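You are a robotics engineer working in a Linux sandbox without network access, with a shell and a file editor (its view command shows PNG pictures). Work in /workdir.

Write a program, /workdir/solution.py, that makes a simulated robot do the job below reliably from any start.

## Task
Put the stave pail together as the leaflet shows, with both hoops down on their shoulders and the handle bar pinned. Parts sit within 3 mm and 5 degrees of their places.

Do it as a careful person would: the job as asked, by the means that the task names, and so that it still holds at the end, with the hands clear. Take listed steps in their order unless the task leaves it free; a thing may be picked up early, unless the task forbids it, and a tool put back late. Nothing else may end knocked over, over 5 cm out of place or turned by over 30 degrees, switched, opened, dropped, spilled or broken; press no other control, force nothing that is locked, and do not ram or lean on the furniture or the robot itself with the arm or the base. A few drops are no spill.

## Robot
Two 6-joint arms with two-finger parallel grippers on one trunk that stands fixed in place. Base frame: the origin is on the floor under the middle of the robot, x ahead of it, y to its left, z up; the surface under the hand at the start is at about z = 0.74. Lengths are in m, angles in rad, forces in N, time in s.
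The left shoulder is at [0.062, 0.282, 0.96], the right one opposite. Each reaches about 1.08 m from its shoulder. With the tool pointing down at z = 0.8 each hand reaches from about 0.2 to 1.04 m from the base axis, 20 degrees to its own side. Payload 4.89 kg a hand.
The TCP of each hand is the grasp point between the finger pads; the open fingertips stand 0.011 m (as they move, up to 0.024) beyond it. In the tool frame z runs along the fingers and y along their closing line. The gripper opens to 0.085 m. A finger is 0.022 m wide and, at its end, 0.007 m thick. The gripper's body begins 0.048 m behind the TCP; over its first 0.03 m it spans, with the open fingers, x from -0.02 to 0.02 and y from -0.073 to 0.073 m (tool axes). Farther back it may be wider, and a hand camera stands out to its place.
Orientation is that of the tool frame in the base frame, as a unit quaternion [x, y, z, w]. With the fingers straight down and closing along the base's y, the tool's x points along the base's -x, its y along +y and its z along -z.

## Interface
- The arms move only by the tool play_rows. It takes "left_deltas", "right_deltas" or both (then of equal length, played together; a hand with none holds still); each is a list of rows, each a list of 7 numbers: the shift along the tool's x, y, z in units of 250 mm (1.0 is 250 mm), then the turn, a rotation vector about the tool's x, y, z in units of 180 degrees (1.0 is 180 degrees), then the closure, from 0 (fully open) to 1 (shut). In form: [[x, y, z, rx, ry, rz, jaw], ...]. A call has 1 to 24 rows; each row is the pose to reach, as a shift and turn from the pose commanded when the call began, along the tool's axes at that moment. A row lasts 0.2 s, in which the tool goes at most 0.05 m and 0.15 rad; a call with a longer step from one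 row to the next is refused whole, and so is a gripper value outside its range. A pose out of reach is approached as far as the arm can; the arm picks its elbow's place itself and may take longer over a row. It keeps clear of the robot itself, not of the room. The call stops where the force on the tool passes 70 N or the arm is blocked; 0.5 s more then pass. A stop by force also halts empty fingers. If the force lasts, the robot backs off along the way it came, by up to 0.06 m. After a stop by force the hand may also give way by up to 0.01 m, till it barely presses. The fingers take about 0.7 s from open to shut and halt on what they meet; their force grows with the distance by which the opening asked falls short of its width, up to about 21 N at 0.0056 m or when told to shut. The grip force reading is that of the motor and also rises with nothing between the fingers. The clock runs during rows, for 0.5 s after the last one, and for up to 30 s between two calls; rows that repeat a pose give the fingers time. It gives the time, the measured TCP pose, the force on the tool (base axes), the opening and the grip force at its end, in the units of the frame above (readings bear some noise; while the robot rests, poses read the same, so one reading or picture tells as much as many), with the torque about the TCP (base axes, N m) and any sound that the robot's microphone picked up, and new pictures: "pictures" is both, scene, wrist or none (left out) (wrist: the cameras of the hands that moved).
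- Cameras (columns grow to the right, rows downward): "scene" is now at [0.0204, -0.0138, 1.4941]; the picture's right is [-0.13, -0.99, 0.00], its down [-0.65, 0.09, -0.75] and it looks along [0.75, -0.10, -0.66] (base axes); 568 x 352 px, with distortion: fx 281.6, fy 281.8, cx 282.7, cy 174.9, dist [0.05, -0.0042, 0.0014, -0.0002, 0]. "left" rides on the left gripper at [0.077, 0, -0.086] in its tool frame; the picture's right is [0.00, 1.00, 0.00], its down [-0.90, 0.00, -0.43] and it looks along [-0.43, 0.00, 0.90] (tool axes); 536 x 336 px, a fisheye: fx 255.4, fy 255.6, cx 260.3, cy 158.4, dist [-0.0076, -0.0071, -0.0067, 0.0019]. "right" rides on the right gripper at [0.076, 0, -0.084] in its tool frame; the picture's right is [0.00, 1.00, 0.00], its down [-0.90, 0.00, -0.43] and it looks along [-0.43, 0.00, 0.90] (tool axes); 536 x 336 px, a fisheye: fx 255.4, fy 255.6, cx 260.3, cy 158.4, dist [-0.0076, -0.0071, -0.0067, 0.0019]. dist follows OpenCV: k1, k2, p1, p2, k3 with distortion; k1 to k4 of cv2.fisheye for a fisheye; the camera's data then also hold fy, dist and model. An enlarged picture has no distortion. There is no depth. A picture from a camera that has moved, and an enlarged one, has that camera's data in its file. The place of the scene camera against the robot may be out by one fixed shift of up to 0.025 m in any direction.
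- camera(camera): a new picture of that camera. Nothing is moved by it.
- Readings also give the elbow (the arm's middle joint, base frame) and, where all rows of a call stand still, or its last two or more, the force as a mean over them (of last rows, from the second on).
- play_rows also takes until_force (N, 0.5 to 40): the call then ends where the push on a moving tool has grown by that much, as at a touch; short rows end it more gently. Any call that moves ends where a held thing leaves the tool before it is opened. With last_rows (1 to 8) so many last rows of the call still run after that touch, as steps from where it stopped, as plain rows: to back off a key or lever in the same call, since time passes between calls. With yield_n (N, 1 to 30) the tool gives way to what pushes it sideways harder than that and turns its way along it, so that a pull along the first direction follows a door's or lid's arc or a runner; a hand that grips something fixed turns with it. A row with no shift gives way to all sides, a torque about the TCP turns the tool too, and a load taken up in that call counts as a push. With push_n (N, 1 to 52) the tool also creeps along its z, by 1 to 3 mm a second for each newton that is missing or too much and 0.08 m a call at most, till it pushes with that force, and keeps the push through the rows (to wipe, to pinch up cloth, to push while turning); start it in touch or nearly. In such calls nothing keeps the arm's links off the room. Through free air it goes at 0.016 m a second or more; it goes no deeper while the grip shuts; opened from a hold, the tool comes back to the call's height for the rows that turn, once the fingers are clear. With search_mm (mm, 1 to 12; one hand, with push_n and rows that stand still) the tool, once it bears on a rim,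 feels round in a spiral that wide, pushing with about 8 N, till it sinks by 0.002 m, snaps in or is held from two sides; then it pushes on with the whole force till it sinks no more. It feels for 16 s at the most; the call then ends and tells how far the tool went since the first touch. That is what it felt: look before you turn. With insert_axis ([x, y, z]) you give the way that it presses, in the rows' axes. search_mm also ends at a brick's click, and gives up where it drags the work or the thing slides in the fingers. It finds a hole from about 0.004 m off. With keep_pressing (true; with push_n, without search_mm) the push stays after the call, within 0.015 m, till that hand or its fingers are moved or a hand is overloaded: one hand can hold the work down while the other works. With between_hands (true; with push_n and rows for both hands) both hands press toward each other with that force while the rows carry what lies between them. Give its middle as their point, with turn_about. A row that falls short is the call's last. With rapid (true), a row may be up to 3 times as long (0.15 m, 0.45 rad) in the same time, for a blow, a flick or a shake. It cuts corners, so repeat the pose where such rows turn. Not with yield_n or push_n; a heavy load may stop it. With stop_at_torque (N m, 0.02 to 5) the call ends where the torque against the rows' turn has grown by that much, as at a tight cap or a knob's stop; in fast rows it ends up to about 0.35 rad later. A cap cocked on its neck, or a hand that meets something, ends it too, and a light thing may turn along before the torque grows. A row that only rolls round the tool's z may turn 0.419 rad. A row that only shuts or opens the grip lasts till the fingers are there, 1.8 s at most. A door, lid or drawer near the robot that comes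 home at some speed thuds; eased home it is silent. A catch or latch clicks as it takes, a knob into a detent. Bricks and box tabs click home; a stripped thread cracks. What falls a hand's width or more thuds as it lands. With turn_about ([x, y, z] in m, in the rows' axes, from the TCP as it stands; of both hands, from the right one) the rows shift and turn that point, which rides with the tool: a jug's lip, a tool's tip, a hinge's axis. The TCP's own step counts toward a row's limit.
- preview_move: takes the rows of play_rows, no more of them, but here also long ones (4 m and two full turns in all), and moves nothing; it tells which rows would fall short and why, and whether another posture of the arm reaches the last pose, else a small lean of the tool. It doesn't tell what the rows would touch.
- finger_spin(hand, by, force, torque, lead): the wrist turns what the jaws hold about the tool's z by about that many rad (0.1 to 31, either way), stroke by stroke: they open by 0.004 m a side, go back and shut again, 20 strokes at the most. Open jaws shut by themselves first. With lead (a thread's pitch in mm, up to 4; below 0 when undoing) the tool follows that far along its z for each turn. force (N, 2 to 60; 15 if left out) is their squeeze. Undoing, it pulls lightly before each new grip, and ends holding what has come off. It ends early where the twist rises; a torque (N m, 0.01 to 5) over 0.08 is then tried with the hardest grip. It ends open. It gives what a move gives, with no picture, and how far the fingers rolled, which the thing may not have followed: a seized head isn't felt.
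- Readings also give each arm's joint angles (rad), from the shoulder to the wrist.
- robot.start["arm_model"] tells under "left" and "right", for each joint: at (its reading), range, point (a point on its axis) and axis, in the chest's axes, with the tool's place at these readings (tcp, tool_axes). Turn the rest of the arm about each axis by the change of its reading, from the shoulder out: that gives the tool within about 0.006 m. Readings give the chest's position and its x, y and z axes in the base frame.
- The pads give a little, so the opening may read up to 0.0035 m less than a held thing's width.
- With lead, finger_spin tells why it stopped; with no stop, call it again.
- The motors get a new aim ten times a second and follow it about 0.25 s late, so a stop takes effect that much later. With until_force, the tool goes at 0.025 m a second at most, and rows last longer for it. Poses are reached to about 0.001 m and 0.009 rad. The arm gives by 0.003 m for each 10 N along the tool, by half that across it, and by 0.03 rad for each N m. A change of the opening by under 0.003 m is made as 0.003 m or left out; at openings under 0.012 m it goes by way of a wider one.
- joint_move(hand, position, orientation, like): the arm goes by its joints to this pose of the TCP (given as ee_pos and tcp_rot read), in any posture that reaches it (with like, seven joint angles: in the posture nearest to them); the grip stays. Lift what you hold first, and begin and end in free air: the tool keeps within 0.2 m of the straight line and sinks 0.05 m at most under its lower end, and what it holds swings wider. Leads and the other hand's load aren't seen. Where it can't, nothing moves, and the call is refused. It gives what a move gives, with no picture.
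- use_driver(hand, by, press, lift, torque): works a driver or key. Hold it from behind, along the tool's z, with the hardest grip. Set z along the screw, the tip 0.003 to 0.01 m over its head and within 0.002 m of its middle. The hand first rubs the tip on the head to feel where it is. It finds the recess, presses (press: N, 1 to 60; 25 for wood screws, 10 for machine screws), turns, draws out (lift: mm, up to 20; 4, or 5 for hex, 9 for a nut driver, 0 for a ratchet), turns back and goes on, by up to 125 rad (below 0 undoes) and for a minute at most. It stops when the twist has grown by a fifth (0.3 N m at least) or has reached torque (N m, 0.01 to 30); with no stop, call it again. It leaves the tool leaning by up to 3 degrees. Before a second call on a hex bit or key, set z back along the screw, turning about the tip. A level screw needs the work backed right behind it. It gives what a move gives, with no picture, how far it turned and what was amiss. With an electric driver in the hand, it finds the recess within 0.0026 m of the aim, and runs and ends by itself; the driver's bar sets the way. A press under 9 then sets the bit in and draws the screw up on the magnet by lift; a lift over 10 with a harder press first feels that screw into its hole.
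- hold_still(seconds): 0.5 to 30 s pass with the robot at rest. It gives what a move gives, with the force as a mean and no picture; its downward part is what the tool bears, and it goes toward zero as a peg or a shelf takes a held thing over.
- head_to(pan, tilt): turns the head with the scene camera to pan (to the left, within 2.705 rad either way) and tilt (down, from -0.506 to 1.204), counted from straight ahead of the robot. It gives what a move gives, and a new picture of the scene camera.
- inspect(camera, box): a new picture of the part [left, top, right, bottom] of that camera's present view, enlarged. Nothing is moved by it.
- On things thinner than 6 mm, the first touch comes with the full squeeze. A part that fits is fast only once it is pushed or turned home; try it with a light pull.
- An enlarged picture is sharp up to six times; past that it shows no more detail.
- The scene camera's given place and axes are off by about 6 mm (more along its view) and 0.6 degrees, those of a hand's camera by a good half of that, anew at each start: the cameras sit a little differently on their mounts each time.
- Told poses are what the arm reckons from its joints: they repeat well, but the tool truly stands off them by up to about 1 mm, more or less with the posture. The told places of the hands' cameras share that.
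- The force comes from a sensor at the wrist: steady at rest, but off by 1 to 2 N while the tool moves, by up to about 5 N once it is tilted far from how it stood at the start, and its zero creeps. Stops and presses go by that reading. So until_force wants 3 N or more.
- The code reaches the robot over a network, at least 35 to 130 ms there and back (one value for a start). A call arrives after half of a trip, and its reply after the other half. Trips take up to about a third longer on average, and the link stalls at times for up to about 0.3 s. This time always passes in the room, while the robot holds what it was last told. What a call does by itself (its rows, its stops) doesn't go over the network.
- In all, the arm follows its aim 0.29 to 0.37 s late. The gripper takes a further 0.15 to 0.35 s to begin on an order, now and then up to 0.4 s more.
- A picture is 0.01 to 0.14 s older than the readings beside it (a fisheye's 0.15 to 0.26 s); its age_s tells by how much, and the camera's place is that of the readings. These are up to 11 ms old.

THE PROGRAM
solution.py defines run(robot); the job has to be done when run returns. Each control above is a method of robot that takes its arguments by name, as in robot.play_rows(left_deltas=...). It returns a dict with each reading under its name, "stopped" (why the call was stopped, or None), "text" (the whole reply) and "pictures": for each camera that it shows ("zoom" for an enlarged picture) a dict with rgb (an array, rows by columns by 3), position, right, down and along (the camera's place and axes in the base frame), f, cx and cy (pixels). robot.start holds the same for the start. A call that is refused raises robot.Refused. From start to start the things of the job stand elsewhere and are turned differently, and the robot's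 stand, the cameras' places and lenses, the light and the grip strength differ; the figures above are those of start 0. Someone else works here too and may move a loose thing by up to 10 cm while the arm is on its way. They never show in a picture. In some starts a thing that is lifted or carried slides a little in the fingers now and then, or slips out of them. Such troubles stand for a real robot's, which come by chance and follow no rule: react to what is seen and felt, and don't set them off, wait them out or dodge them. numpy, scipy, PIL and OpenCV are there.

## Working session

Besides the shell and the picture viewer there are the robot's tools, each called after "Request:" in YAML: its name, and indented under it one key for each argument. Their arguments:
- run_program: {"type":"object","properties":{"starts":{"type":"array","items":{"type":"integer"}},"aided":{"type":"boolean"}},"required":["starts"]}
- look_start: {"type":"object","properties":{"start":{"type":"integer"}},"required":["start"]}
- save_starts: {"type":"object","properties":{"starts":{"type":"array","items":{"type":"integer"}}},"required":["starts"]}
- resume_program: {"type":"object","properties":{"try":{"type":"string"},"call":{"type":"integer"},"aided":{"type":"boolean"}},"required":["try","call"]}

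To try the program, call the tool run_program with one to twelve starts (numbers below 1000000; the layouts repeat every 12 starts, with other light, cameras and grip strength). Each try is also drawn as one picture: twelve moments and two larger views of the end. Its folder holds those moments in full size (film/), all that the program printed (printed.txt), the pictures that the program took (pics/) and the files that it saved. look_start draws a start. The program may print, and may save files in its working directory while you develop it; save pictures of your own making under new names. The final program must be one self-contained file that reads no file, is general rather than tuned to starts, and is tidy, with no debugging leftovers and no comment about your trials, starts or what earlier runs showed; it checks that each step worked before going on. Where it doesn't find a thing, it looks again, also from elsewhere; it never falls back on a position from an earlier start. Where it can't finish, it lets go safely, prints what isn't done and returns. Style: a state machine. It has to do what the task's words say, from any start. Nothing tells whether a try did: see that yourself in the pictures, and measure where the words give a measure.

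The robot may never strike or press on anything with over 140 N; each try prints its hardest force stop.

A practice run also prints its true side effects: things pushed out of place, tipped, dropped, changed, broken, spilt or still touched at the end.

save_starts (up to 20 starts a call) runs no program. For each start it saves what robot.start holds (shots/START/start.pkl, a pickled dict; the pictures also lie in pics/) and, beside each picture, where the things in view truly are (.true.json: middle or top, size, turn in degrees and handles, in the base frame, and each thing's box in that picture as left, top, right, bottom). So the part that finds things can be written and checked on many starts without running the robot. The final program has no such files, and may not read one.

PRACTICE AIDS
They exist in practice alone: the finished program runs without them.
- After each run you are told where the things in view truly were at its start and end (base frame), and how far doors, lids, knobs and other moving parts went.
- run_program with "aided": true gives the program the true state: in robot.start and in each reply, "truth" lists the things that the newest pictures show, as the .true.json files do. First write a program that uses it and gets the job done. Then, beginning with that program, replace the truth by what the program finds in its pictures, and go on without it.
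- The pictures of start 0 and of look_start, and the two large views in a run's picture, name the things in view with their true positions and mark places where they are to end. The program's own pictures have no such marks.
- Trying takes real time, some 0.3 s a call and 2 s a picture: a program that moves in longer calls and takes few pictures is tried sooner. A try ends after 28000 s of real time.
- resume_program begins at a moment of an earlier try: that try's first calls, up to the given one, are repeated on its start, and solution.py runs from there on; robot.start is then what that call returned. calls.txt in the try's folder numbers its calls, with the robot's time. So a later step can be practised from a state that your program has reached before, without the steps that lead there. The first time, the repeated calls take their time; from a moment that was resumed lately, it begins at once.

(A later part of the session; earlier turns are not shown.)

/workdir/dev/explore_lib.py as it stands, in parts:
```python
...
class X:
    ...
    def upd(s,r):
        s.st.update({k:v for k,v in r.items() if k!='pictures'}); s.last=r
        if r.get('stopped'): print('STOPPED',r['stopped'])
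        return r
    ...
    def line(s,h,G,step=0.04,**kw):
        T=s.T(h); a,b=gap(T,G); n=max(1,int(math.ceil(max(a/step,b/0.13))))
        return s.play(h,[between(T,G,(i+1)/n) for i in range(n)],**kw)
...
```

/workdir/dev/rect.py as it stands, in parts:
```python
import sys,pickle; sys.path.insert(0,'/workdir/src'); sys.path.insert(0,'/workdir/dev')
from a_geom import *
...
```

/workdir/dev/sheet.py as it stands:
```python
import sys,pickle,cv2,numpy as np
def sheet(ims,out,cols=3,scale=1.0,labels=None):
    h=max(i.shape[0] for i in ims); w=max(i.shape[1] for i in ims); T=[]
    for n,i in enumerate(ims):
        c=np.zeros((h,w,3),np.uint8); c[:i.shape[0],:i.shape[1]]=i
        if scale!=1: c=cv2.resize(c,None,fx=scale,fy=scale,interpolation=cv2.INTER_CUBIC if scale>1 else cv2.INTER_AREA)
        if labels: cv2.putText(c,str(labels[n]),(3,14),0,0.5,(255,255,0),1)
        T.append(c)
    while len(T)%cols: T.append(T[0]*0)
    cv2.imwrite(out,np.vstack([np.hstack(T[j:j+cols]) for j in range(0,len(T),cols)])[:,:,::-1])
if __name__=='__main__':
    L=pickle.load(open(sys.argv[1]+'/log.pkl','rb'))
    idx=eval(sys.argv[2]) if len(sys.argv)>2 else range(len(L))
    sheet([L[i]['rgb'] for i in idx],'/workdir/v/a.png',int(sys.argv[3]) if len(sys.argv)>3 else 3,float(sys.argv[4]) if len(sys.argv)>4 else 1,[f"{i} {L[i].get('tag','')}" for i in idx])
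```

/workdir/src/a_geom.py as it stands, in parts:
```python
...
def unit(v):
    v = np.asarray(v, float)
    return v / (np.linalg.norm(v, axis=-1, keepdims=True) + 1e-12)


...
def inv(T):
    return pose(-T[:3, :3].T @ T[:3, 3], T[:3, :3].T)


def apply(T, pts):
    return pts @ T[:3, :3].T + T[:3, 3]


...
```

Request:
run_program:
  starts: [0,1,2,3,4,5,6,7,8,9,10,11]
  aided: true

```text
start 0: the program ran to its end; ended at 89 s after 58 calls; force stops 0; side effects: none; picture: runs/006_start0/film.png
truly, at the start (base frame, m): pail bottom middle [0.66, 0.02, 0.754], turned -90.0 degrees; short stave middle [0.796, -0.153, 0.753], turned 1.0 degrees; short stave middle [0.624, -0.157, 0.8], turned -65.0 degrees; short stave middle [0.722, -0.298, 0.809], turned -59.0 degrees; long stave middle [0.845, -0.19, 0.746], turned -171.0 degrees; short stave middle [0.884, -0.072, 0.79], turned -71.0 degrees; short stave middle [0.808, -0.384, 0.8], turned 139.0 degrees; short stave middle [0.818, 0.128, 0.8], turned -122.0 degrees; short stave middle [0.823, 0.213, 0.8], turned 32.0 degrees; short stave middle [0.471, 0.234, 0.8], turned 58.0 degrees; long stave middle [0.793, 0.071, 0.829], turned 27.0 degrees; short stave middle [0.541, -0.077, 0.8], turned -48.0 degrees; short stave middle [0.75, 0.393, 0.8], turned -50.0 degrees; wide hoop middle [0.553, 0.364, 0.752], turned 100.0 degrees; narrow hoop middle [0.545, -0.332, 0.747], turned 112.0 degrees; handle bar middle [0.534, 0.163, 0.747], turned 5.0 degrees
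truly, at the end (base frame, m): pail bottom middle [0.66, 0.02, 0.754], turned -90.0 degrees; short stave middle [0.796, -0.153, 0.753], turned 1.0 degrees; short stave middle [0.624, -0.157, 0.8], turned -65.0 degrees; short stave middle [0.722, -0.298, 0.809], turned -59.0 degrees; long stave middle [0.845, -0.19, 0.746], turned -171.0 degrees; short stave middle [0.884, -0.072, 0.79], turned -71.0 degrees; short stave middle [0.808, -0.384, 0.8], turned 139.0 degrees; short stave middle [0.818, 0.128, 0.8], turned -122.0 degrees; short stave middle [0.823, 0.213, 0.8], turned 32.0 degrees; short stave middle [0.471, 0.234, 0.8], turned 58.0 degrees; long stave middle [0.793, 0.071, 0.829], turned 27.0 degrees; short stave middle [0.541, -0.077, 0.8], turned -48.0 degrees; short stave middle [0.75, 0.393, 0.8], turned -50.0 degrees; wide hoop middle [0.553, 0.364, 0.752], turned 100.0 degrees; narrow hoop middle [0.545, -0.332, 0.747], turned 112.0 degrees; handle bar middle [0.534, 0.163, 0.747], turned 5.0 degrees
real time 89.58512806892395

start 1: the program ran to its end; ended at 85 s after 58 calls; force stops 0; side effects: none; picture: runs/006_start1/film.png
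truly, at the start (base frame, m): pail bottom middle [0.835, 0.038, 0.754], turned -87.0 degrees; short stave middle [0.98, -0.344, 0.8], turned 7.0 degrees; short stave middle [0.786, -0.147, 0.8], turned 152.0 degrees; short stave middle [0.705, 0.041, 0.8], turned -84.0 degrees; long stave middle [0.719, -0.133, 0.829], turned 22.0 degrees; short stave middle [0.588, 0.105, 0.8], turned -80.0 degrees; short stave middle [1.043, -0.244, 0.8], turned 80.0 degrees; short stave middle [0.957, 0.424, 0.8], turned -86.0 degrees; short stave middle [0.699, 0.123, 0.8], turned -156.0 degrees; short stave middle [0.886, 0.413, 0.8], turned -33.0 degrees; long stave middle [0.764, 0.195, 0.761], turned 116.0 degrees; short stave middle [0.968, -0.105, 0.8], turned -128.0 degrees; short stave middle [0.696, -0.055, 0.8], turned 150.0 degrees; wide hoop middle [0.656, 0.303, 0.752], turned 79.0 degrees; narrow hoop middle [0.673, -0.284, 0.747], turned 178.0 degrees; handle bar middle [0.639, 0.071, 0.747], turned -91.0 degrees
truly, at the end (base frame, m): pail bottom middle [0.835, 0.038, 0.754], turned -87.0 degrees; short stave middle [0.98, -0.344, 0.8], turned 7.0 degrees; short stave middle [0.786, -0.147, 0.8], turned 152.0 degrees; short stave middle [0.705, 0.041, 0.8], turned -84.0 degrees; long stave middle [0.719, -0.133, 0.829], turned 22.0 degrees; short stave middle [0.588, 0.105, 0.8], turned -80.0 degrees; short stave middle [1.043, -0.244, 0.8], turned 80.0 degrees; short stave middle [0.957, 0.424, 0.8], turned -86.0 degrees; short stave middle [0.699, 0.123, 0.8], turned -156.0 degrees; short stave middle [0.886, 0.413, 0.8], turned -33.0 degrees; long stave middle [0.764, 0.195, 0.761], turned 116.0 degrees; short stave middle [0.968, -0.105, 0.8], turned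 -128.0 degrees; short stave middle [0.696, -0.055, 0.8], turned 150.0 degrees; wide hoop middle [0.656, 0.303, 0.752], turned 79.0 degrees; narrow hoop middle [0.673, -0.284, 0.747], turned 178.0 degrees; handle bar middle [0.639, 0.071, 0.747], turned -91.0 degrees
real time 84.81840705871582

start 2: the program ran to its end; ended at 83 s after 58 calls; force stops 0; side effects: none; picture: runs/006_start2/film.png
truly, at the start (base frame, m): pail bottom middle [0.681, 0.1, 0.754], turned 79.0 degrees; short stave middle [0.88, -0.048, 0.8], turned 72.0 degrees; short stave middle [0.668, -0.039, 0.8], turned 42.0 degrees; short stave middle [0.781, -0.312, 0.8], turned -37.0 degrees; long stave middle [0.77, -0.092, 0.838], turned -171.0 degrees; short stave middle [0.618, -0.125, 0.8], turned 30.0 degrees; short stave middle [0.591, -0.051, 0.8], turned 25.0 degrees; short stave middle [0.834, 0.007, 0.8], turned 7.0 degrees; short stave middle [0.845, 0.095, 0.8], turned -36.0 degrees; short stave middle [0.882, 0.305, 0.8], turned 38.0 degrees; long stave middle [0.891, 0.396, 0.746], turned -23.0 degrees; short stave middle [0.873, 0.458, 0.8], turned -50.0 degrees; short stave middle [0.82, 0.294, 0.809], turned -85.0 degrees; wide hoop middle [0.58, 0.383, 0.752], turned -59.0 degrees; narrow hoop middle [0.588, -0.267, 0.747], turned 167.0 degrees; handle bar middle [0.531, 0.149, 0.747], turned -89.0 degrees
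truly, at the end (base frame, m): pail bottom middle [0.681, 0.1, 0.754], turned 79.0 degrees; short stave middle [0.88, -0.048, 0.8], turned 72.0 degrees; short stave middle [0.668, -0.039, 0.8], turned 42.0 degrees; short stave middle [0.781, -0.312, 0.8], turned -37.0 degrees; long stave middle [0.77, -0.092, 0.838], turned -171.0 degrees; short stave middle [0.618, -0.125, 0.8], turned 30.0 degrees; short stave middle [0.591, -0.051, 0.8], turned 25.0 degrees; short stave middle [0.834, 0.007, 0.8], turned 7.0 degrees; short stave middle [0.845, 0.095, 0.8], turned -36.0 degrees; short stave middle [0.882, 0.305, 0.8], turned 38.0 degrees; long stave middle [0.891, 0.396, 0.746], turned -23.0 degrees; short stave middle [0.873, 0.458, 0.8], turned -50.0 degrees; short stave middle [0.82, 0.294, 0.809], turned -85.0 degrees; wide hoop middle [0.58, 0.383, 0.752], turned -59.0 degrees; narrow hoop middle [0.588, -0.267, 0.747], turned 167.0 degrees; handle bar middle [0.531, 0.149, 0.747], turned -89.0 degrees
STOPPED stopped in row 5 (right hand): the arm was blocked; the commanded pose is now the measured one
STOPPED stopped in row 15 (right hand): the arm was blocked (forearm on something outside); the commanded pose is now the measured one
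real time 82.24031734466553

start 3: the program ran to its end; ended at 84 s after 58 calls; force stops 0; side effects: none; picture: runs/006_start3/film.png
truly, at the start (base frame, m): pail bottom middle [0.76, 0.07, 0.754], turned -90.0 degrees; short stave middle [0.918, -0.286, 0.8], turned -170.0 degrees; short stave middle [0.94, 0.015, 0.8], turned 110.0 degrees; short stave middle [0.685, -0.059, 0.8], turned 45.0 degrees; long stave middle [0.963, -0.162, 0.746], turned -153.0 degrees; short stave middle [0.763, -0.06, 0.8], turned -18.0 degrees; short stave middle [0.718, 0.221, 0.8], turned 169.0 degrees; short stave middle [0.855, 0.201, 0.8], turned -127.0 degrees; short stave middle [0.651, 0.279, 0.8], turned 66.0 degrees; short stave middle [0.804, 0.503, 0.747], turned 178.0 degrees; long stave middle [0.795, 0.121, 0.776], turned 86.0 degrees; short stave middle [0.571, 0.025, 0.8], turned 158.0 degrees; short stave middle [0.92, 0.17, 0.8], turned -84.0 degrees; wide hoop middle [0.644, 0.425, 0.752], turned -92.0 degrees; narrow hoop middle [0.655, -0.21, 0.747], turned -99.0 degrees; handle bar middle [0.638, 0.133, 0.747], turned 87.0 degrees
truly, at the end (base frame, m): pail bottom middle [0.76, 0.07, 0.754], turned -90.0 degrees; short stave middle [0.918, -0.286, 0.8], turned -170.0 degrees; short stave middle [0.94, 0.015, 0.8], turned 110.0 degrees; short stave middle [0.685, -0.059, 0.8], turned 45.0 degrees; long stave middle [0.963, -0.162, 0.746], turned -153.0 degrees; short stave middle [0.763, -0.06, 0.8], turned -18.0 degrees; short stave middle [0.718, 0.221, 0.8], turned 169.0 degrees; short stave middle [0.855, 0.201, 0.8], turned -127.0 degrees; short stave middle [0.651, 0.279, 0.8], turned 66.0 degrees; short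 stave middle [0.804, 0.503, 0.747], turned 178.0 degrees; long stave middle [0.795, 0.121, 0.776], turned 86.0 degrees; short stave middle [0.571, 0.025, 0.8], turned 158.0 degrees; short stave middle [0.92, 0.17, 0.8], turned -84.0 degrees; wide hoop middle [0.644, 0.425, 0.752], turned -92.0 degrees; narrow hoop middle [0.655, -0.21, 0.747], turned -99.0 degrees; handle bar middle [0.638, 0.133, 0.747], turned 87.0 degrees
STOPPED stopped in row 5 (right hand): the arm was blocked; the commanded pose is now the measured one
STOPPED stopped in row 14 (right hand): the arm was blocked; the commanded pose is now the measured one
real time 85.41861057281494

start 4: the program ran to its end; ended at 83 s after 58 calls; force stops 0; side effects: none; picture: runs/006_start4/film.png
truly, at the start (base frame, m): pail bottom middle [0.752, -0.015, 0.754], turned -99.0 degrees; short stave middle [0.886, 0.071, 0.8], turned 12.0 degrees; short stave middle [0.898, -0.009, 0.8], turned -165.0 degrees; short stave middle [0.923, -0.306, 0.8], turned -24.0 degrees; long stave middle [0.738, -0.265, 0.755], turned 177.0 degrees; short stave middle [0.901, -0.156, 0.8], turned 131.0 degrees; short stave middle [0.795, -0.42, 0.8], turned -52.0 degrees; short stave middle [0.66, 0.108, 0.8], turned 4.0 degrees; short stave middle [0.918, -0.105, 0.8], turned 1.0 degrees; short stave middle [0.752, 0.321, 0.8], turned -87.0 degrees; long stave middle [0.804, 0.348, 0.75], turned 15.0 degrees; short stave middle [0.82, 0.175, 0.809], turned 173.0 degrees; short stave middle [0.979, 0.252, 0.8], turned -46.0 degrees; wide hoop middle [0.613, 0.263, 0.752], turned -49.0 degrees; narrow hoop middle [0.641, -0.29, 0.747], turned -90.0 degrees; handle bar middle [0.573,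 -0.003, 0.747], turned -73.0 degrees
truly, at the end (base frame, m): pail bottom middle [0.752, -0.015, 0.754], turned -99.0 degrees; short stave middle [0.886, 0.071, 0.8], turned 12.0 degrees; short stave middle [0.898, -0.009, 0.8], turned -165.0 degrees; short stave middle [0.923, -0.306, 0.8], turned -24.0 degrees; long stave middle [0.738, -0.265, 0.755], turned 177.0 degrees; short stave middle [0.901, -0.156, 0.8], turned 131.0 degrees; short stave middle [0.795, -0.42, 0.8], turned -52.0 degrees; short stave middle [0.66, 0.108, 0.8], turned 4.0 degrees; short stave middle [0.918, -0.105, 0.8], turned 1.0 degrees; short stave middle [0.752, 0.321, 0.8], turned -87.0 degrees; long stave middle [0.804, 0.348, 0.75], turned 15.0 degrees; short stave middle [0.82, 0.175, 0.809], turned 173.0 degrees; short stave middle [0.979, 0.252, 0.8], turned -46.0 degrees; wide hoop middle [0.613, 0.263, 0.752], turned -49.0 degrees; narrow hoop middle [0.641, -0.29, 0.747], turned -90.0 degrees; handle bar middle [0.573, -0.003, 0.747], turned -73.0 degrees
real time 82.39084029197693

start 5: the program ran to its end; ended at 84 s after 58 calls; force stops 0; side effects: none; picture: runs/006_start5/film.png
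truly, at the start (base frame, m): pail bottom middle [0.707, 0.025, 0.754], turned -5.0 degrees; short stave middle [0.741, -0.097, 0.8], turned 3.0 degrees; short stave middle [0.602, -0.382, 0.8], turned 178.0 degrees; short stave middle [0.837, -0.163, 0.8], turned -108.0 degrees; long stave middle [0.58, -0.095, 0.747], turned 55.0 degrees; short stave middle [0.722, -0.154, 0.809], turned 115.0 degrees; short stave middle [0.848, -0.256, 0.8], turned -167.0 degrees; short stave middle [0.563, -0.017, 0.8], turned -124.0 degrees; short stave middle [0.803, 0.201, 0.8], turned -26.0 degrees; short stave middle [0.917, 0.31, 0.8], turned -141.0 degrees; long stave middle [0.582, 0.274, 0.748], turned 153.0 degrees; short stave middle [0.805, 0.28, 0.8], turned 162.0 degrees; short stave middle [0.623, 0.444, 0.8], turned 77.0 degrees; wide hoop middle [0.477, 0.329, 0.752], turned -81.0 degrees; narrow hoop middle [0.512, -0.233, 0.747], turned -86.0 degrees; handle bar middle [0.485, 0.06, 0.747], turned -90.0 degrees
truly, at the end (base frame, m): pail bottom middle [0.707, 0.025, 0.754], turned -5.0 degrees; short stave middle [0.741, -0.097, 0.8], turned 3.0 degrees; short stave middle [0.602, -0.382, 0.8], turned 178.0 degrees; short stave middle [0.837, -0.163, 0.8], turned -108.0 degrees; long stave middle [0.58, -0.095, 0.747], turned 55.0 degrees; short stave middle [0.722, -0.154, 0.809], turned 115.0 degrees; short stave middle [0.848, -0.256, 0.8], turned -167.0 degrees; short stave middle [0.563, -0.017, 0.8], turned -124.0 degrees; short stave middle [0.803, 0.201, 0.8], turned -26.0 degrees; short stave middle [0.917, 0.31, 0.8], turned -141.0 degrees; long stave middle [0.582, 0.274, 0.748], turned 153.0 degrees; short stave middle [0.805, 0.28,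 0.8], turned 162.0 degrees; short stave middle [0.623, 0.444, 0.8], turned 77.0 degrees; wide hoop middle [0.477, 0.329, 0.752], turned -81.0 degrees; narrow hoop middle [0.512, -0.233, 0.747], turned -86.0 degrees; handle bar middle [0.485, 0.06, 0.747], turned -90.0 degrees
real time 84.10688066482544

start 6: the program ran to its end; ended at 87 s after 58 calls; force stops 0; side effects: none; picture: runs/006_start6/film.png
truly, at the start (base frame, m): pail bottom middle [0.661, 0.043, 0.754], turned 12.0 degrees; short stave middle [0.708, -0.373, 0.8], turned -156.0 degrees; short stave middle [0.885, -0.063, 0.8], turned -127.0 degrees; short stave middle [0.824, -0.367, 0.8], turned 101.0 degrees; long stave middle [0.616, -0.343, 0.753], turned 175.0 degrees; short stave middle [0.761, -0.049, 0.759], turned 11.0 degrees; short stave middle [0.701, -0.091, 0.8], turned 5.0 degrees; short stave middle [0.857, 0.052, 0.8], turned -157.0 degrees; short stave middle [0.783, 0.056, 0.756], turned 174.0 degrees; short stave middle [0.877, 0.294, 0.8], turned 86.0 degrees; long stave middle [0.797, 0.141, 0.757], turned 105.0 degrees; short stave middle [0.819, 0.441, 0.8], turned 80.0 degrees; short stave middle [0.812, 0.032, 0.747], turned -11.0 degrees; wide hoop middle [0.586, 0.341, 0.752], turned 30.0 degrees; narrow hoop middle [0.571, -0.214, 0.747], turned -176.0 degrees; handle bar middle [0.51, 0.078, 0.747], turned 100.0 degrees
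truly, at the end (base frame, m): pail bottom middle [0.661, 0.043, 0.754], turned 12.0 degrees; short stave middle [0.708, -0.373, 0.8], turned -156.0 degrees; short stave middle [0.885, -0.063, 0.8], turned -127.0 degrees; short stave middle [0.824, -0.367, 0.8], turned 101.0 degrees; long stave middle [0.616, -0.343, 0.753], turned 175.0 degrees; short stave middle [0.761, -0.049, 0.759], turned 11.0 degrees; short stave middle [0.701, -0.091, 0.8], turned 5.0 degrees; short stave middle [0.857, 0.052, 0.8], turned -157.0 degrees; short stave middle [0.783, 0.056, 0.756], turned 174.0 degrees; short stave middle [0.877, 0.294, 0.8], turned 86.0 degrees; long stave middle [0.797, 0.141, 0.757], turned 105.0 degrees; short stave middle [0.819, 0.441, 0.8], turned 80.0 degrees; short stave middle [0.812, 0.032, 0.747], turned -11.0 degrees; wide hoop middle [0.586, 0.341, 0.752], turned 30.0 degrees; narrow hoop middle [0.571, -0.214, 0.747], turned -176.0 degrees; handle bar middle [0.51, 0.078, 0.747], turned 100.0 degrees
real time 85.57235407829285

start 7: the program ran to its end; ended at 88 s after 58 calls; force stops 0; side effects: none; picture: runs/006_start7/film.png
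truly, at the start (base frame, m): pail bottom middle [0.813, 0.014, 0.754], turned -41.0 degrees; short stave middle [0.812, -0.254, 0.809], turned 94.0 degrees; short stave middle [0.978, -0.249, 0.8], turned 76.0 degrees; short stave middle [1.045, -0.251, 0.8], turned -103.0 degrees; long stave middle [0.873, -0.411, 0.746], turned 113.0 degrees; short stave middle [0.649, -0.113, 0.8], turned 58.0 degrees; short stave middle [0.822, -0.371, 0.8], turned 43.0 degrees; short stave middle [0.99, 0.3, 0.8], turned 10.0 degrees; short stave middle [0.91, 0.195, 0.8], turned 50.0 degrees; short stave middle [0.794, 0.19, 0.809], turned -32.0 degrees; long stave middle [0.872, 0.268, 0.756], turned 178.0 degrees; short stave middle [0.803, 0.304, 0.809], turned 154.0 degrees; short stave middle [0.764, 0.44, 0.8], turned 2.0 degrees; wide hoop middle [0.599, 0.307, 0.752], turned 138.0 degrees; narrow hoop middle [0.65, -0.307, 0.747], turned 96.0 degrees; handle bar middle [0.569, 0.04, 0.747], turned 75.0 degrees
truly, at the end (base frame, m): pail bottom middle [0.813, 0.014, 0.754], turned -41.0 degrees; short stave middle [0.812, -0.254, 0.809], turned 94.0 degrees; short stave middle [0.978, -0.249, 0.8], turned 76.0 degrees; short stave middle [1.045, -0.251, 0.8], turned -103.0 degrees; long stave middle [0.873, -0.411, 0.746], turned 113.0 degrees; short stave middle [0.649, -0.113, 0.8], turned 58.0 degrees; short stave middle [0.822, -0.371, 0.8], turned 43.0 degrees; short stave middle [0.99, 0.3, 0.8], turned 10.0 degrees; short stave middle [0.91, 0.195, 0.8], turned 50.0 degrees; short stave middle [0.794, 0.19, 0.809], turned -32.0 degrees; long stave middle [0.872, 0.268, 0.756], turned 178.0 degrees; short stave middle [0.803, 0.304, 0.809], turned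 154.0 degrees; short stave middle [0.764, 0.44, 0.8], turned 2.0 degrees; wide hoop middle [0.599, 0.307, 0.752], turned 138.0 degrees; narrow hoop middle [0.65, -0.307, 0.747], turned 96.0 degrees; handle bar middle [0.569, 0.04, 0.747], turned 75.0 degrees
real time 87.92813324928284

start 8: the program ran to its end; ended at 84 s after 58 calls; force stops 0; side effects: none; picture: runs/006_start8/film.png
truly, at the start (base frame, m): pail bottom middle [0.674, 0.075, 0.754], turned -87.0 degrees; short stave middle [0.78, -0.002, 0.748], turned 5.0 degrees; short stave middle [0.85, 0.005, 0.8], turned -142.0 degrees; short stave middle [0.768, -0.117, 0.809], turned 27.0 degrees; long stave middle [0.89, -0.144, 0.829], turned 15.0 degrees; short stave middle [0.927, -0.23, 0.8], turned -105.0 degrees; short stave middle [0.652, -0.084, 0.8], turned -107.0 degrees; short stave middle [0.87, 0.18, 0.8], turned -74.0 degrees; short stave middle [0.814, 0.092, 0.8], turned -11.0 degrees; short stave middle [0.887, 0.309, 0.8], turned -83.0 degrees; long stave middle [0.775, 0.509, 0.746], turned 114.0 degrees; short stave middle [0.844, 0.462, 0.8], turned 49.0 degrees; short stave middle [0.636, 0.23, 0.8], turned 150.0 degrees; wide hoop middle [0.59, 0.41, 0.752], turned -145.0 degrees; narrow hoop middle [0.586, -0.306, 0.747], turned -30.0 degrees; handle bar middle [0.538, 0.171, 0.747], turned 84.0 degrees
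truly, at the end (base frame, m): pail bottom middle [0.674, 0.075, 0.754], turned -87.0 degrees; short stave middle [0.78, -0.002, 0.748], turned 5.0 degrees; short stave middle [0.85, 0.005, 0.8], turned -142.0 degrees; short stave middle [0.768, -0.117, 0.809], turned 27.0 degrees; long stave middle [0.89, -0.144, 0.829], turned 15.0 degrees; short stave middle [0.927, -0.23, 0.8], turned -105.0 degrees; short stave middle [0.652, -0.084, 0.8], turned -107.0 degrees; short stave middle [0.87, 0.18, 0.8], turned -74.0 degrees; short stave middle [0.814, 0.092, 0.8], turned -11.0 degrees; short stave middle [0.887, 0.309, 0.8], turned -83.0 degrees; long stave middle [0.775, 0.509, 0.746], turned 114.0 degrees; short stave middle [0.844, 0.462, 0.8], turned 49.0 degrees; short stave middle [0.636, 0.23, 0.8], turned 150.0 degrees; wide hoop middle [0.59, 0.41, 0.752], turned -145.0 degrees; narrow hoop middle [0.586, -0.306, 0.747], turned -30.0 degrees; handle bar middle [0.538, 0.171, 0.747], turned 84.0 degrees
STOPPED stopped in row 6 (right hand): the arm was blocked; the commanded pose is now the measured one
STOPPED stopped in row 15 (right hand): the arm was blocked (forearm on something outside); the commanded pose is now the measured one
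real time 83.00008964538574

start 9: the program ran to its end; ended at 82 s after 58 calls; force stops 0; side effects: none; picture: runs/006_start9/film.png
truly, at the start (base frame, m): pail bottom middle [0.76, 0.07, 0.754], turned -90.0 degrees; short stave middle [0.923, -0.296, 0.8], turned 152.0 degrees; short stave middle [0.889, -0.352, 0.8], turned -81.0 degrees; short stave middle [0.663, -0.088, 0.8], turned 12.0 degrees; long stave middle [0.913, -0.172, 0.757], turned -102.0 degrees; short stave middle [0.679, -0.153, 0.8], turned 136.0 degrees; short stave middle [0.921, 0.007, 0.8], turned 5.0 degrees; short stave middle [0.87, 0.374, 0.809], turned 60.0 degrees; short stave middle [0.972, 0.453, 0.8], turned 48.0 degrees; short stave middle [0.863, 0.191, 0.8], turned 34.0 degrees; long stave middle [0.97, 0.383, 0.754], turned -35.0 degrees; short stave middle [0.936, 0.081, 0.8], turned -94.0 degrees; short stave middle [0.911, 0.135, 0.8], turned 23.0 degrees; wide hoop middle [0.658, 0.413, 0.752], turned -160.0 degrees; narrow hoop middle [0.647, -0.294, 0.747], turned -84.0 degrees; handle bar middle [0.598, 0.12, 0.747], turned 88.0 degrees
truly, at the end (base frame, m): pail bottom middle [0.76, 0.07, 0.754], turned -90.0 degrees; short stave middle [0.923, -0.296, 0.8], turned 152.0 degrees; short stave middle [0.889, -0.352, 0.8], turned -81.0 degrees; short stave middle [0.663, -0.088, 0.8], turned 12.0 degrees; long stave middle [0.913, -0.172, 0.757], turned -102.0 degrees; short stave middle [0.679, -0.153, 0.8], turned 136.0 degrees; short stave middle [0.921, 0.007, 0.8], turned 5.0 degrees; short stave middle [0.87, 0.374, 0.809], turned 60.0 degrees; short stave middle [0.972, 0.453, 0.8], turned 48.0 degrees; short stave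 middle [0.863, 0.191, 0.8], turned 34.0 degrees; long stave middle [0.97, 0.383, 0.754], turned -35.0 degrees; short stave middle [0.936, 0.081, 0.8], turned -94.0 degrees; short stave middle [0.911, 0.135, 0.8], turned 23.0 degrees; wide hoop middle [0.658, 0.413, 0.752], turned -160.0 degrees; narrow hoop middle [0.647, -0.294, 0.747], turned -84.0 degrees; handle bar middle [0.598, 0.12, 0.747], turned 88.0 degrees
STOPPED stopped in row 6 (right hand): the arm was blocked; the commanded pose is now the measured one
STOPPED stopped in row 14 (right hand): the arm was blocked; the commanded pose is now the measured one
real time 80.35934829711914

start 10: the program ran to its end; ended at 87 s after 58 calls; force stops 0; side effects: none; picture: runs/006_start10/film.png
truly, at the start (base frame, m): pail bottom middle [0.689, 0.017, 0.754], turned -92.0 degrees; short stave middle [0.515, -0.171, 0.8], turned 173.0 degrees; short stave middle [0.846, -0.074, 0.8], turned 134.0 degrees; short stave middle [0.626, -0.144, 0.8], turned -139.0 degrees; long stave middle [0.891, -0.195, 0.755], turned -139.0 degrees; short stave middle [0.878, -0.003, 0.8], turned -44.0 degrees; short stave middle [0.831, -0.351, 0.8], turned -1.0 degrees; short stave middle [0.908, 0.351, 0.8], turned 24.0 degrees; short stave middle [0.858, 0.421, 0.8], turned 76.0 degrees; short stave middle [0.883, 0.294, 0.8], turned -20.0 degrees; long stave middle [0.874, 0.073, 0.829], turned 54.0 degrees; short stave middle [0.875, 0.186, 0.8], turned -102.0 degrees; short stave middle [0.813, 0.122, 0.8], turned 8.0 degrees; wide hoop middle [0.579, 0.304, 0.752], turned -4.0 degrees; narrow hoop middle [0.578, -0.296, 0.747], turned 176.0 degrees; handle bar middle [0.527, 0.04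, 0.747], turned -112.0 degrees
truly, at the end (base frame, m): pail bottom middle [0.689, 0.017, 0.754], turned -92.0 degrees; short stave middle [0.515, -0.171, 0.8], turned 173.0 degrees; short stave middle [0.846, -0.074, 0.8], turned 134.0 degrees; short stave middle [0.626, -0.144, 0.8], turned -139.0 degrees; long stave middle [0.891, -0.195, 0.755], turned -139.0 degrees; short stave middle [0.878, -0.003, 0.8], turned -44.0 degrees; short stave middle [0.831, -0.351, 0.8], turned -1.0 degrees; short stave middle [0.908, 0.351, 0.8], turned 24.0 degrees; short stave middle [0.858, 0.421, 0.8], turned 76.0 degrees; short stave middle [0.883, 0.294, 0.8], turned -20.0 degrees; long stave middle [0.874, 0.073, 0.829], turned 54.0 degrees; short stave middle [0.875, 0.186, 0.8], turned -102.0 degrees; short stave middle [0.813, 0.122, 0.8], turned 8.0 degrees; wide hoop middle [0.579, 0.304, 0.752], turned -4.0 degrees; narrow hoop middle [0.578, -0.296, 0.747], turned 176.0 degrees; handle bar middle [0.527, 0.04, 0.747], turned -112.0 degrees
real time 83.22913908958435

start 11: the program ran to its end; ended at 82 s after 58 calls; force stops 0; side effects: none; picture: runs/006_start11/film.png
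truly, at the start (base frame, m): pail bottom middle [0.71, 0.07, 0.754], turned -90.0 degrees; short stave middle [0.901, -0.254, 0.8], turned -168.0 degrees; short stave middle [0.865, -0.047, 0.8], turned -125.0 degrees; short stave middle [0.734, -0.288, 0.8], turned 96.0 degrees; long stave middle [0.658, -0.31, 0.753], turned -180.0 degrees; short stave middle [0.569, 0.112, 0.8], turned 161.0 degrees; short stave middle [0.861, 0.135, 0.8], turned 148.0 degrees; short stave middle [0.767, 0.193, 0.8], turned -67.0 degrees; short stave middle [0.839, 0.07, 0.8], turned 163.0 degrees; short stave middle [0.81, 0.433, 0.8], turned -118.0 degrees; long stave middle [0.872, 0.378, 0.746], turned 5.0 degrees; short stave middle [0.559, 0.162, 0.8], turned 132.0 degrees; short stave middle [0.708, 0.44, 0.8], turned -137.0 degrees; wide hoop middle [0.548, 0.393, 0.752], turned -49.0 degrees; narrow hoop middle [0.592, -0.19, 0.747], turned -90.0 degrees; handle bar middle [0.474, -0.112, 0.747], turned 91.0 degrees
truly, at the end (base frame, m): pail bottom middle [0.71, 0.07, 0.754], turned -90.0 degrees; short stave middle [0.901, -0.254, 0.8], turned -168.0 degrees; short stave middle [0.865, -0.047, 0.8], turned -125.0 degrees; short stave middle [0.734, -0.288, 0.8], turned 96.0 degrees; long stave middle [0.658, -0.31, 0.753], turned -180.0 degrees; short stave middle [0.569, 0.112, 0.8], turned 161.0 degrees; short stave middle [0.861, 0.135, 0.8], turned 148.0 degrees; short stave middle [0.767, 0.193, 0.8], turned -67.0 degrees; short stave middle [0.839, 0.07, 0.8], turned 163.0 degrees; short stave middle [0.81, 0.433, 0.8], turned -118.0 degrees; long stave middle [0.872, 0.378, 0.746], turned 5.0 degrees; short stave middle [0.559, 0.162, 0.8], turned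 132.0 degrees; short stave middle [0.708, 0.44, 0.8], turned -137.0 degrees; wide hoop middle [0.548, 0.393, 0.752], turned -49.0 degrees; narrow hoop middle [0.592, -0.19, 0.747], turned -90.0 degrees; handle bar middle [0.474, -0.112, 0.747], turned 91.0 degrees
STOPPED stopped in row 5 (right hand): the arm was blocked; the commanded pose is now the measured one
STOPPED stopped in row 15 (right hand): the arm was blocked; the commanded pose is now the measured one
real time 78.95035648345947
```

```bash
ls /workdir/runs
```

```text
002_start7
003_start6
004_start10
005_start10
006_start0
006_start1
006_start10
006_start11
006_start2
006_start3
006_start4
006_start5
006_start6
006_start7
006_start8
006_start9
```

```bash
cd /workdir
cat > src/b_camera.py <<'EOF'
from a_geom import *  # dev

# ----------------------------------------------------------------- cameras

class View:
    """One picture with its lens and place. `mount` is the camera's shared, calibrated correction."""

    def __init__(self, picture, mount, tool=None):
        self.rgb = picture["rgb"]
        self.told = pose(picture["position"], tidy(np.array([picture[k] for k in ("right", "down", "along")]).T))
        self.focal = np.array([picture["f"], picture.get("fy", picture["f"])])
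        self.centre = np.array([picture["cx"], picture["cy"]])
        self.model = picture.get("model")
        self.dist = picture.get("dist")
        self.mount = mount
        self.tool = tool
        self.size = np.array(self.rgb.shape[1::-1])
        self.cache = {}

    @property
    def pose(self):
        return self.told @ self.mount.T

    def pixels(self, c):
        """Pixels of points given in the camera's own axes."""
        if self.model == "fisheye":
            r = np.hypot(c[..., 0], c[..., 1]) + 1e-9
            t = np.arctan2(r, c[..., 2])
            k, s = self.dist, np.minimum(t * t, 1.6)
            scale = t * (1 + s * (k[0] + s * (k[1] + s * (k[2] + s * k[3])))) / r
            return c[..., :2] * scale[..., None] * self.focal + self.centre
        n = c[..., :2] / np.maximum(c[..., 2:], 1e-3)
        if self.model == "radial":
            k, x, y = self.dist, n[..., 0], n[..., 1]
            s = np.minimum(x * x + y * y, 4)
            g = 1 + s * (k[0] + s * (k[1] + s * k[4]))
            n = np.stack([x * g + 2 * k[2] * x * y + k[3] * (s + 2 * x * x),
                          y * g + k[2] * (s + 2 * y * y) + 2 * k[3] * x * y], -1)
        return n * self.focal + self.centre

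    def project(self, pts):
        return self.pixels(apply(inv(self.pose), pts))

    def rays(self, px):
        n = (np.asarray(px, float) - self.centre) / self.focal
        if self.model == "fisheye":
            r = np.linalg.norm(n, axis=-1) + 1e-9
            t, k = r, self.dist
            for _ in range(4):
                s = np.minimum(t * t, 1.6)
                t = r / (1 + s * (k[0] + s * (k[1] + s * (k[2] + s * k[3]))))
            c = np.concatenate([n * (np.sin(t) / r)[..., None], np.cos(t)[..., None]], -1)
        else:
            c = np.concatenate([n, np.ones_like(n[..., :1])], -1)
            for _ in range(5 if self.model else 0):
                c[..., :2] += (px - self.pixels(c)) / self.focal
        return unit(c) @ self.pose[:3, :3].T

    def on_plane(self, px, z):
        d, o = self.rays(px), self.pose[:3, 3]
        return o + d * ((z - o[2]) / np.minimum(d[..., 2], -1e-3))[..., None]

    def inside(self, px, margin=0):
        return np.all((px >= margin) & (px <= self.size - 1 - margin), -1)


def tidy(R):
    u, _, vt = np.linalg.svd(R)
    return u @ vt


class Mount:
    """How a camera truly sits against its told place."""

    def __init__(self):
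        self.T = np.eye(4)


def sample(image, px, mode=cv2.INTER_LINEAR, outside=0):
    flat = np.asarray(px, np.float32).reshape(-1, 2)
    padded = np.zeros((-(-max(len(flat), 1) // 512) * 512, 2), np.float32)
    padded[:len(flat)] = flat
    out = cv2.remap(image, padded.reshape(-1, 512, 2), None, mode, borderValue=(outside,) * 4)
    return out.reshape((-1,) + image.shape[2:])[:len(flat)].reshape(px.shape[:-1] + image.shape[2:])
EOF
cat > dev/common.py <<'EOF'
import sys,pickle,json,time; sys.path.insert(0,'/workdir/src'); sys.path.insert(0,'/workdir/dev')
from b_camera import *
from sheet import sheet
np.set_printoptions(precision=4,suppress=True,linewidth=160)
def toolT(p,h): return pose(p['state'][h+'_ee_pos'], Rotation.from_quat(p['state'][h+'_tcp_rot']).as_matrix())
def load(run):
    L=pickle.load(open(f'/workdir/runs/{run}/log.pkl','rb')); M={c:Mount() for c in('left','right','scene')}
    V=[]
    for p in L:
        v=View(p,M[p['cam']],toolT(p,p['cam']) if p['cam']!='scene' else None); v.cam=p['cam']; v.tag=p['tag']; v.truth=p.get('truth'); v.state=p['state']; V.append(v)
    return V,M
def truth(i):
    seen={}
    for c in ['scene','left','right']:
        for t in json.load(open(f'/workdir/shots/{i}/pics/000_{c}.true.json'))['things']: seen[(t['name'],tuple(t['centre']))]=t
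    return list(seen.values())
def ortho(v,z,xr=(1.3,0.2),yr=(0.9,-0.9),s=0.002):
    x=np.arange(xr[0],xr[1],-s); y=np.arange(yr[0],yr[1],-s)
    P=np.stack(np.broadcast_arrays(x[:,None],y[None,:],z),-1)
    return sample(v.rgb,v.project(P))
def save(im): cv2.imwrite('/workdir/v/a.png',np.ascontiguousarray(im[:,:,::-1]))
EOF
python3 - <<'EOF'
import sys; sys.path.insert(0,'/workdir/dev')
from common import *
ims=[]
for i in (2,9):
    V,M=load(f'006_start{i}')
    st=pickle.load(open(f'shots/{i}/start.pkl','rb'))
    v=View(st['pictures']['scene'],Mount())
    for z,vv in ((0.74,v),(0.0,v)):
        im=ortho(vv,z,(1.5,0.0),(0.9,-1.1),0.003).copy()
        for y in np.arange(-1,0.9,0.1):
            c=int((0.9-y)/0.003); cv2.line(im,(c,0),(c,12),(0,255,255)); cv2.putText(im,f'{y:.1f}',(c-12,22),0,0.35,(0,255,255))
        for x in np.arange(0.1,1.5,0.1):
            c=int((1.5-x)/0.003); cv2.line(im,(0,c),(12,c),(0,255,255)); cv2.putText(im,f'{x:.1f}',(14,c+3),0,0.35,(0,255,255))
        ims.append(im)
sheet(ims,'v/a.png',2)
EOF
```

```text
(no output)
```

View /workdir/v/a.png

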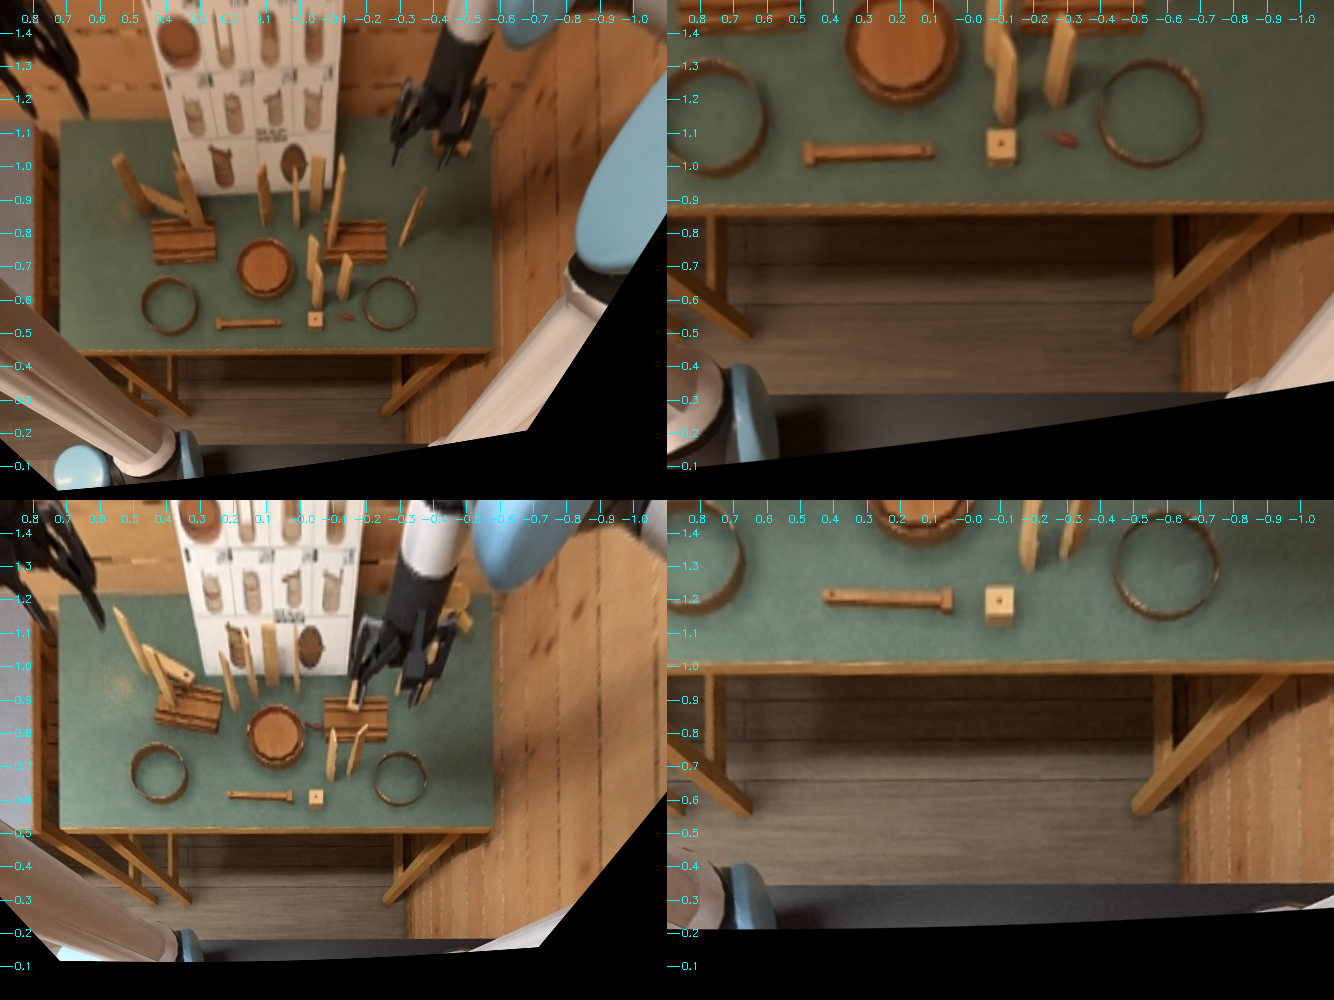

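```bash
cd /workdir
python3 - <<'EOF'
import sys; sys.path.insert(0,'/workdir/dev')
from common import *
ims=[]
for i,j in [(0,16),(1,3),(2,4),(3,2),(4,5),(5,14),(6,7),(7,18),(8,19),(9,11),(10,22),(11,24)]:
    V,M=load(f'006_start{i}'); ims.append(V[j].rgb)
sheet(ims,'v/a.png',3)
EOF
```

```text
(no output)
```

View /workdir/v/a.png

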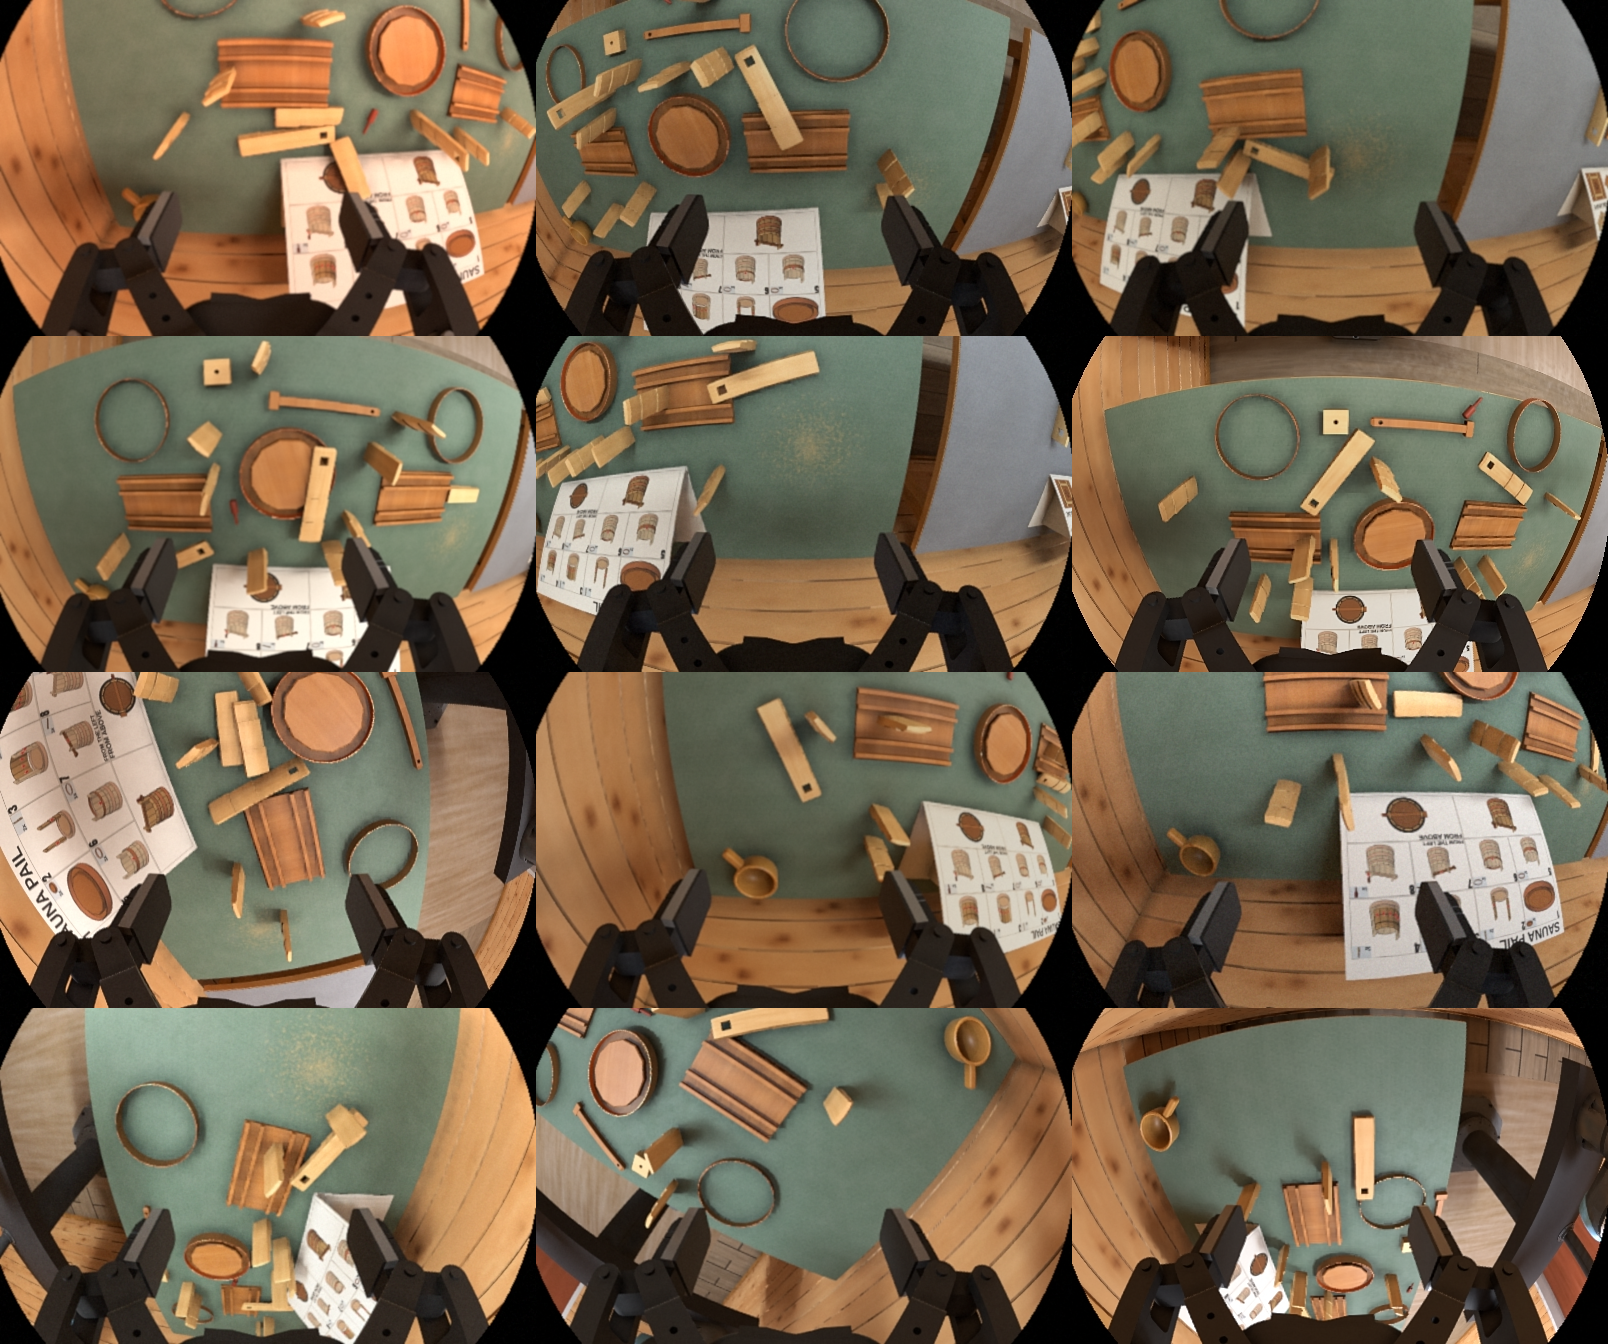

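```bash
cd /workdir; cat > dev/colstat.py <<'EOF'
import sys; sys.path.insert(0,'/workdir/dev')
from common import *
def chroma(rgb):
    l=np.log(rgb.astype(np.float32)+6); return np.stack([l[...,0]-l[...,1],l[...,1]-l[...,2],l.mean(-1)],-1)
ims=[]
for i in range(12):
    V,M=load(f'006_start{i}'); T=truth(i)
    for cam in('left','right'):
        P=[];B=[];G=[];LY=[];gm=[]
        for v in V:
            if v.cam!=cam: continue
            c=chroma(cv2.GaussianBlur(v.rgb,(0,0),0.8))
            g=(c[...,0]<0.05)&(c[...,1]>0.0)&(c[...,2]>4)&(c[...,2]<5.2)&(c[...,1]-c[...,0]>0.15)
            g0=np.median(c[g],0); gm.append(g0)
            G.append(c[g][::200]-g0)
            for t in T:
                pts=None
                if 'stave' in t['name'] and t['tilt']==0: pts=np.array(t['centre'])+np.outer(np.linspace(-0.04,0.04,9),EZ); L=P
                elif 'stave' in t['name'] and t['tilt']>80: pts=np.array([t['centre']]*9)+np.random.randn(9,3)*0.002; L=LY
                elif 'bottom' in t['name']: pts=np.array(t['centre'])+np.c_[np.random.uniform(-0.035,0.035,(30,2)),np.zeros(30)]; L=B
                if pts is None: continue
                px=v.project(pts); ok=v.inside(px,5)&(px[:,1]<190)&(abs(px[:,0]-268)<200)
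                if ok.any(): L.append(sample(c,px[ok])-g0)
        P,B,G,LY=[np.vstack(a) for a in(P,B,G,LY)]
        f=lambda a: ' '.join('%5.2f/%5.2f/%5.2f'%tuple(np.percentile(a[:,k],[10,50,90])) for k in range(2))
        print(i,cam[0],np.round(np.mean(gm,0),2),np.round(np.std(gm,0),2),'pine',f(P),'| brown',f(B))
        im=np.zeros((220,260,3),np.uint8)
        for a,col in((G,(0,200,0)),(B,(255,60,60)),(P,(255,255,0)),(LY,(0,255,255))):
            for q in a: cv2.circle(im,(int(40+q[0]*200),int(190-q[1]*160)),0,col,-1)
        cv2.line(im,(140,0),(140,220),(80,80,80));cv2.line(im,(0,110),(260,110),(80,80,80))
        ims.append(im)
sheet(ims,'v/a.png',6)
EOF
python3 dev/colstat.py
```

```text
0 l [-0.08  0.18  4.74] [0.01 0.01 0.06] pine  0.34/ 0.38/ 0.46  0.24/ 0.30/ 0.37 | brown  0.48/ 0.53/ 0.57  0.27/ 0.38/ 0.43
0 r [0.02 0.22 4.81] [0.01 0.01 0.06] pine  0.28/ 0.41/ 0.51  0.23/ 0.32/ 0.46 | brown  0.40/ 0.44/ 0.52  0.14/ 0.31/ 0.38
1 l [-0.12  0.15  4.61] [0.01 0.01 0.04] pine  0.34/ 0.41/ 0.48  0.22/ 0.31/ 0.38 | brown  0.52/ 0.54/ 0.57  0.36/ 0.39/ 0.43
1 r [-0.09  0.17  4.65] [0.01 0.01 0.05] pine  0.34/ 0.40/ 0.58  0.25/ 0.31/ 0.56 | brown  0.47/ 0.49/ 0.52  0.29/ 0.34/ 0.38
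2 l [-0.12  0.19  4.58] [0.01 0.01 0.05] pine  0.36/ 0.41/ 0.46  0.27/ 0.31/ 0.35 | brown  0.47/ 0.53/ 0.58  0.24/ 0.35/ 0.43Traceback (most recent call last):
  File "/workdir/dev/colstat.py", line 24, in <module>
    P,B,G,LY=[np.vstack(a) for a in(P,B,G,LY)]
              ~~~~~~~~~^^^
    return _nx.concatenate(arrs, 0, dtype=dtype, casting=casting)
           ~~~~~~~~~~~~~~~^^^^^^^^^^^^^^^^^^^^^^^^^^^^^^^^^^^^^^^
ValueError: need at least one array to concatenate
```

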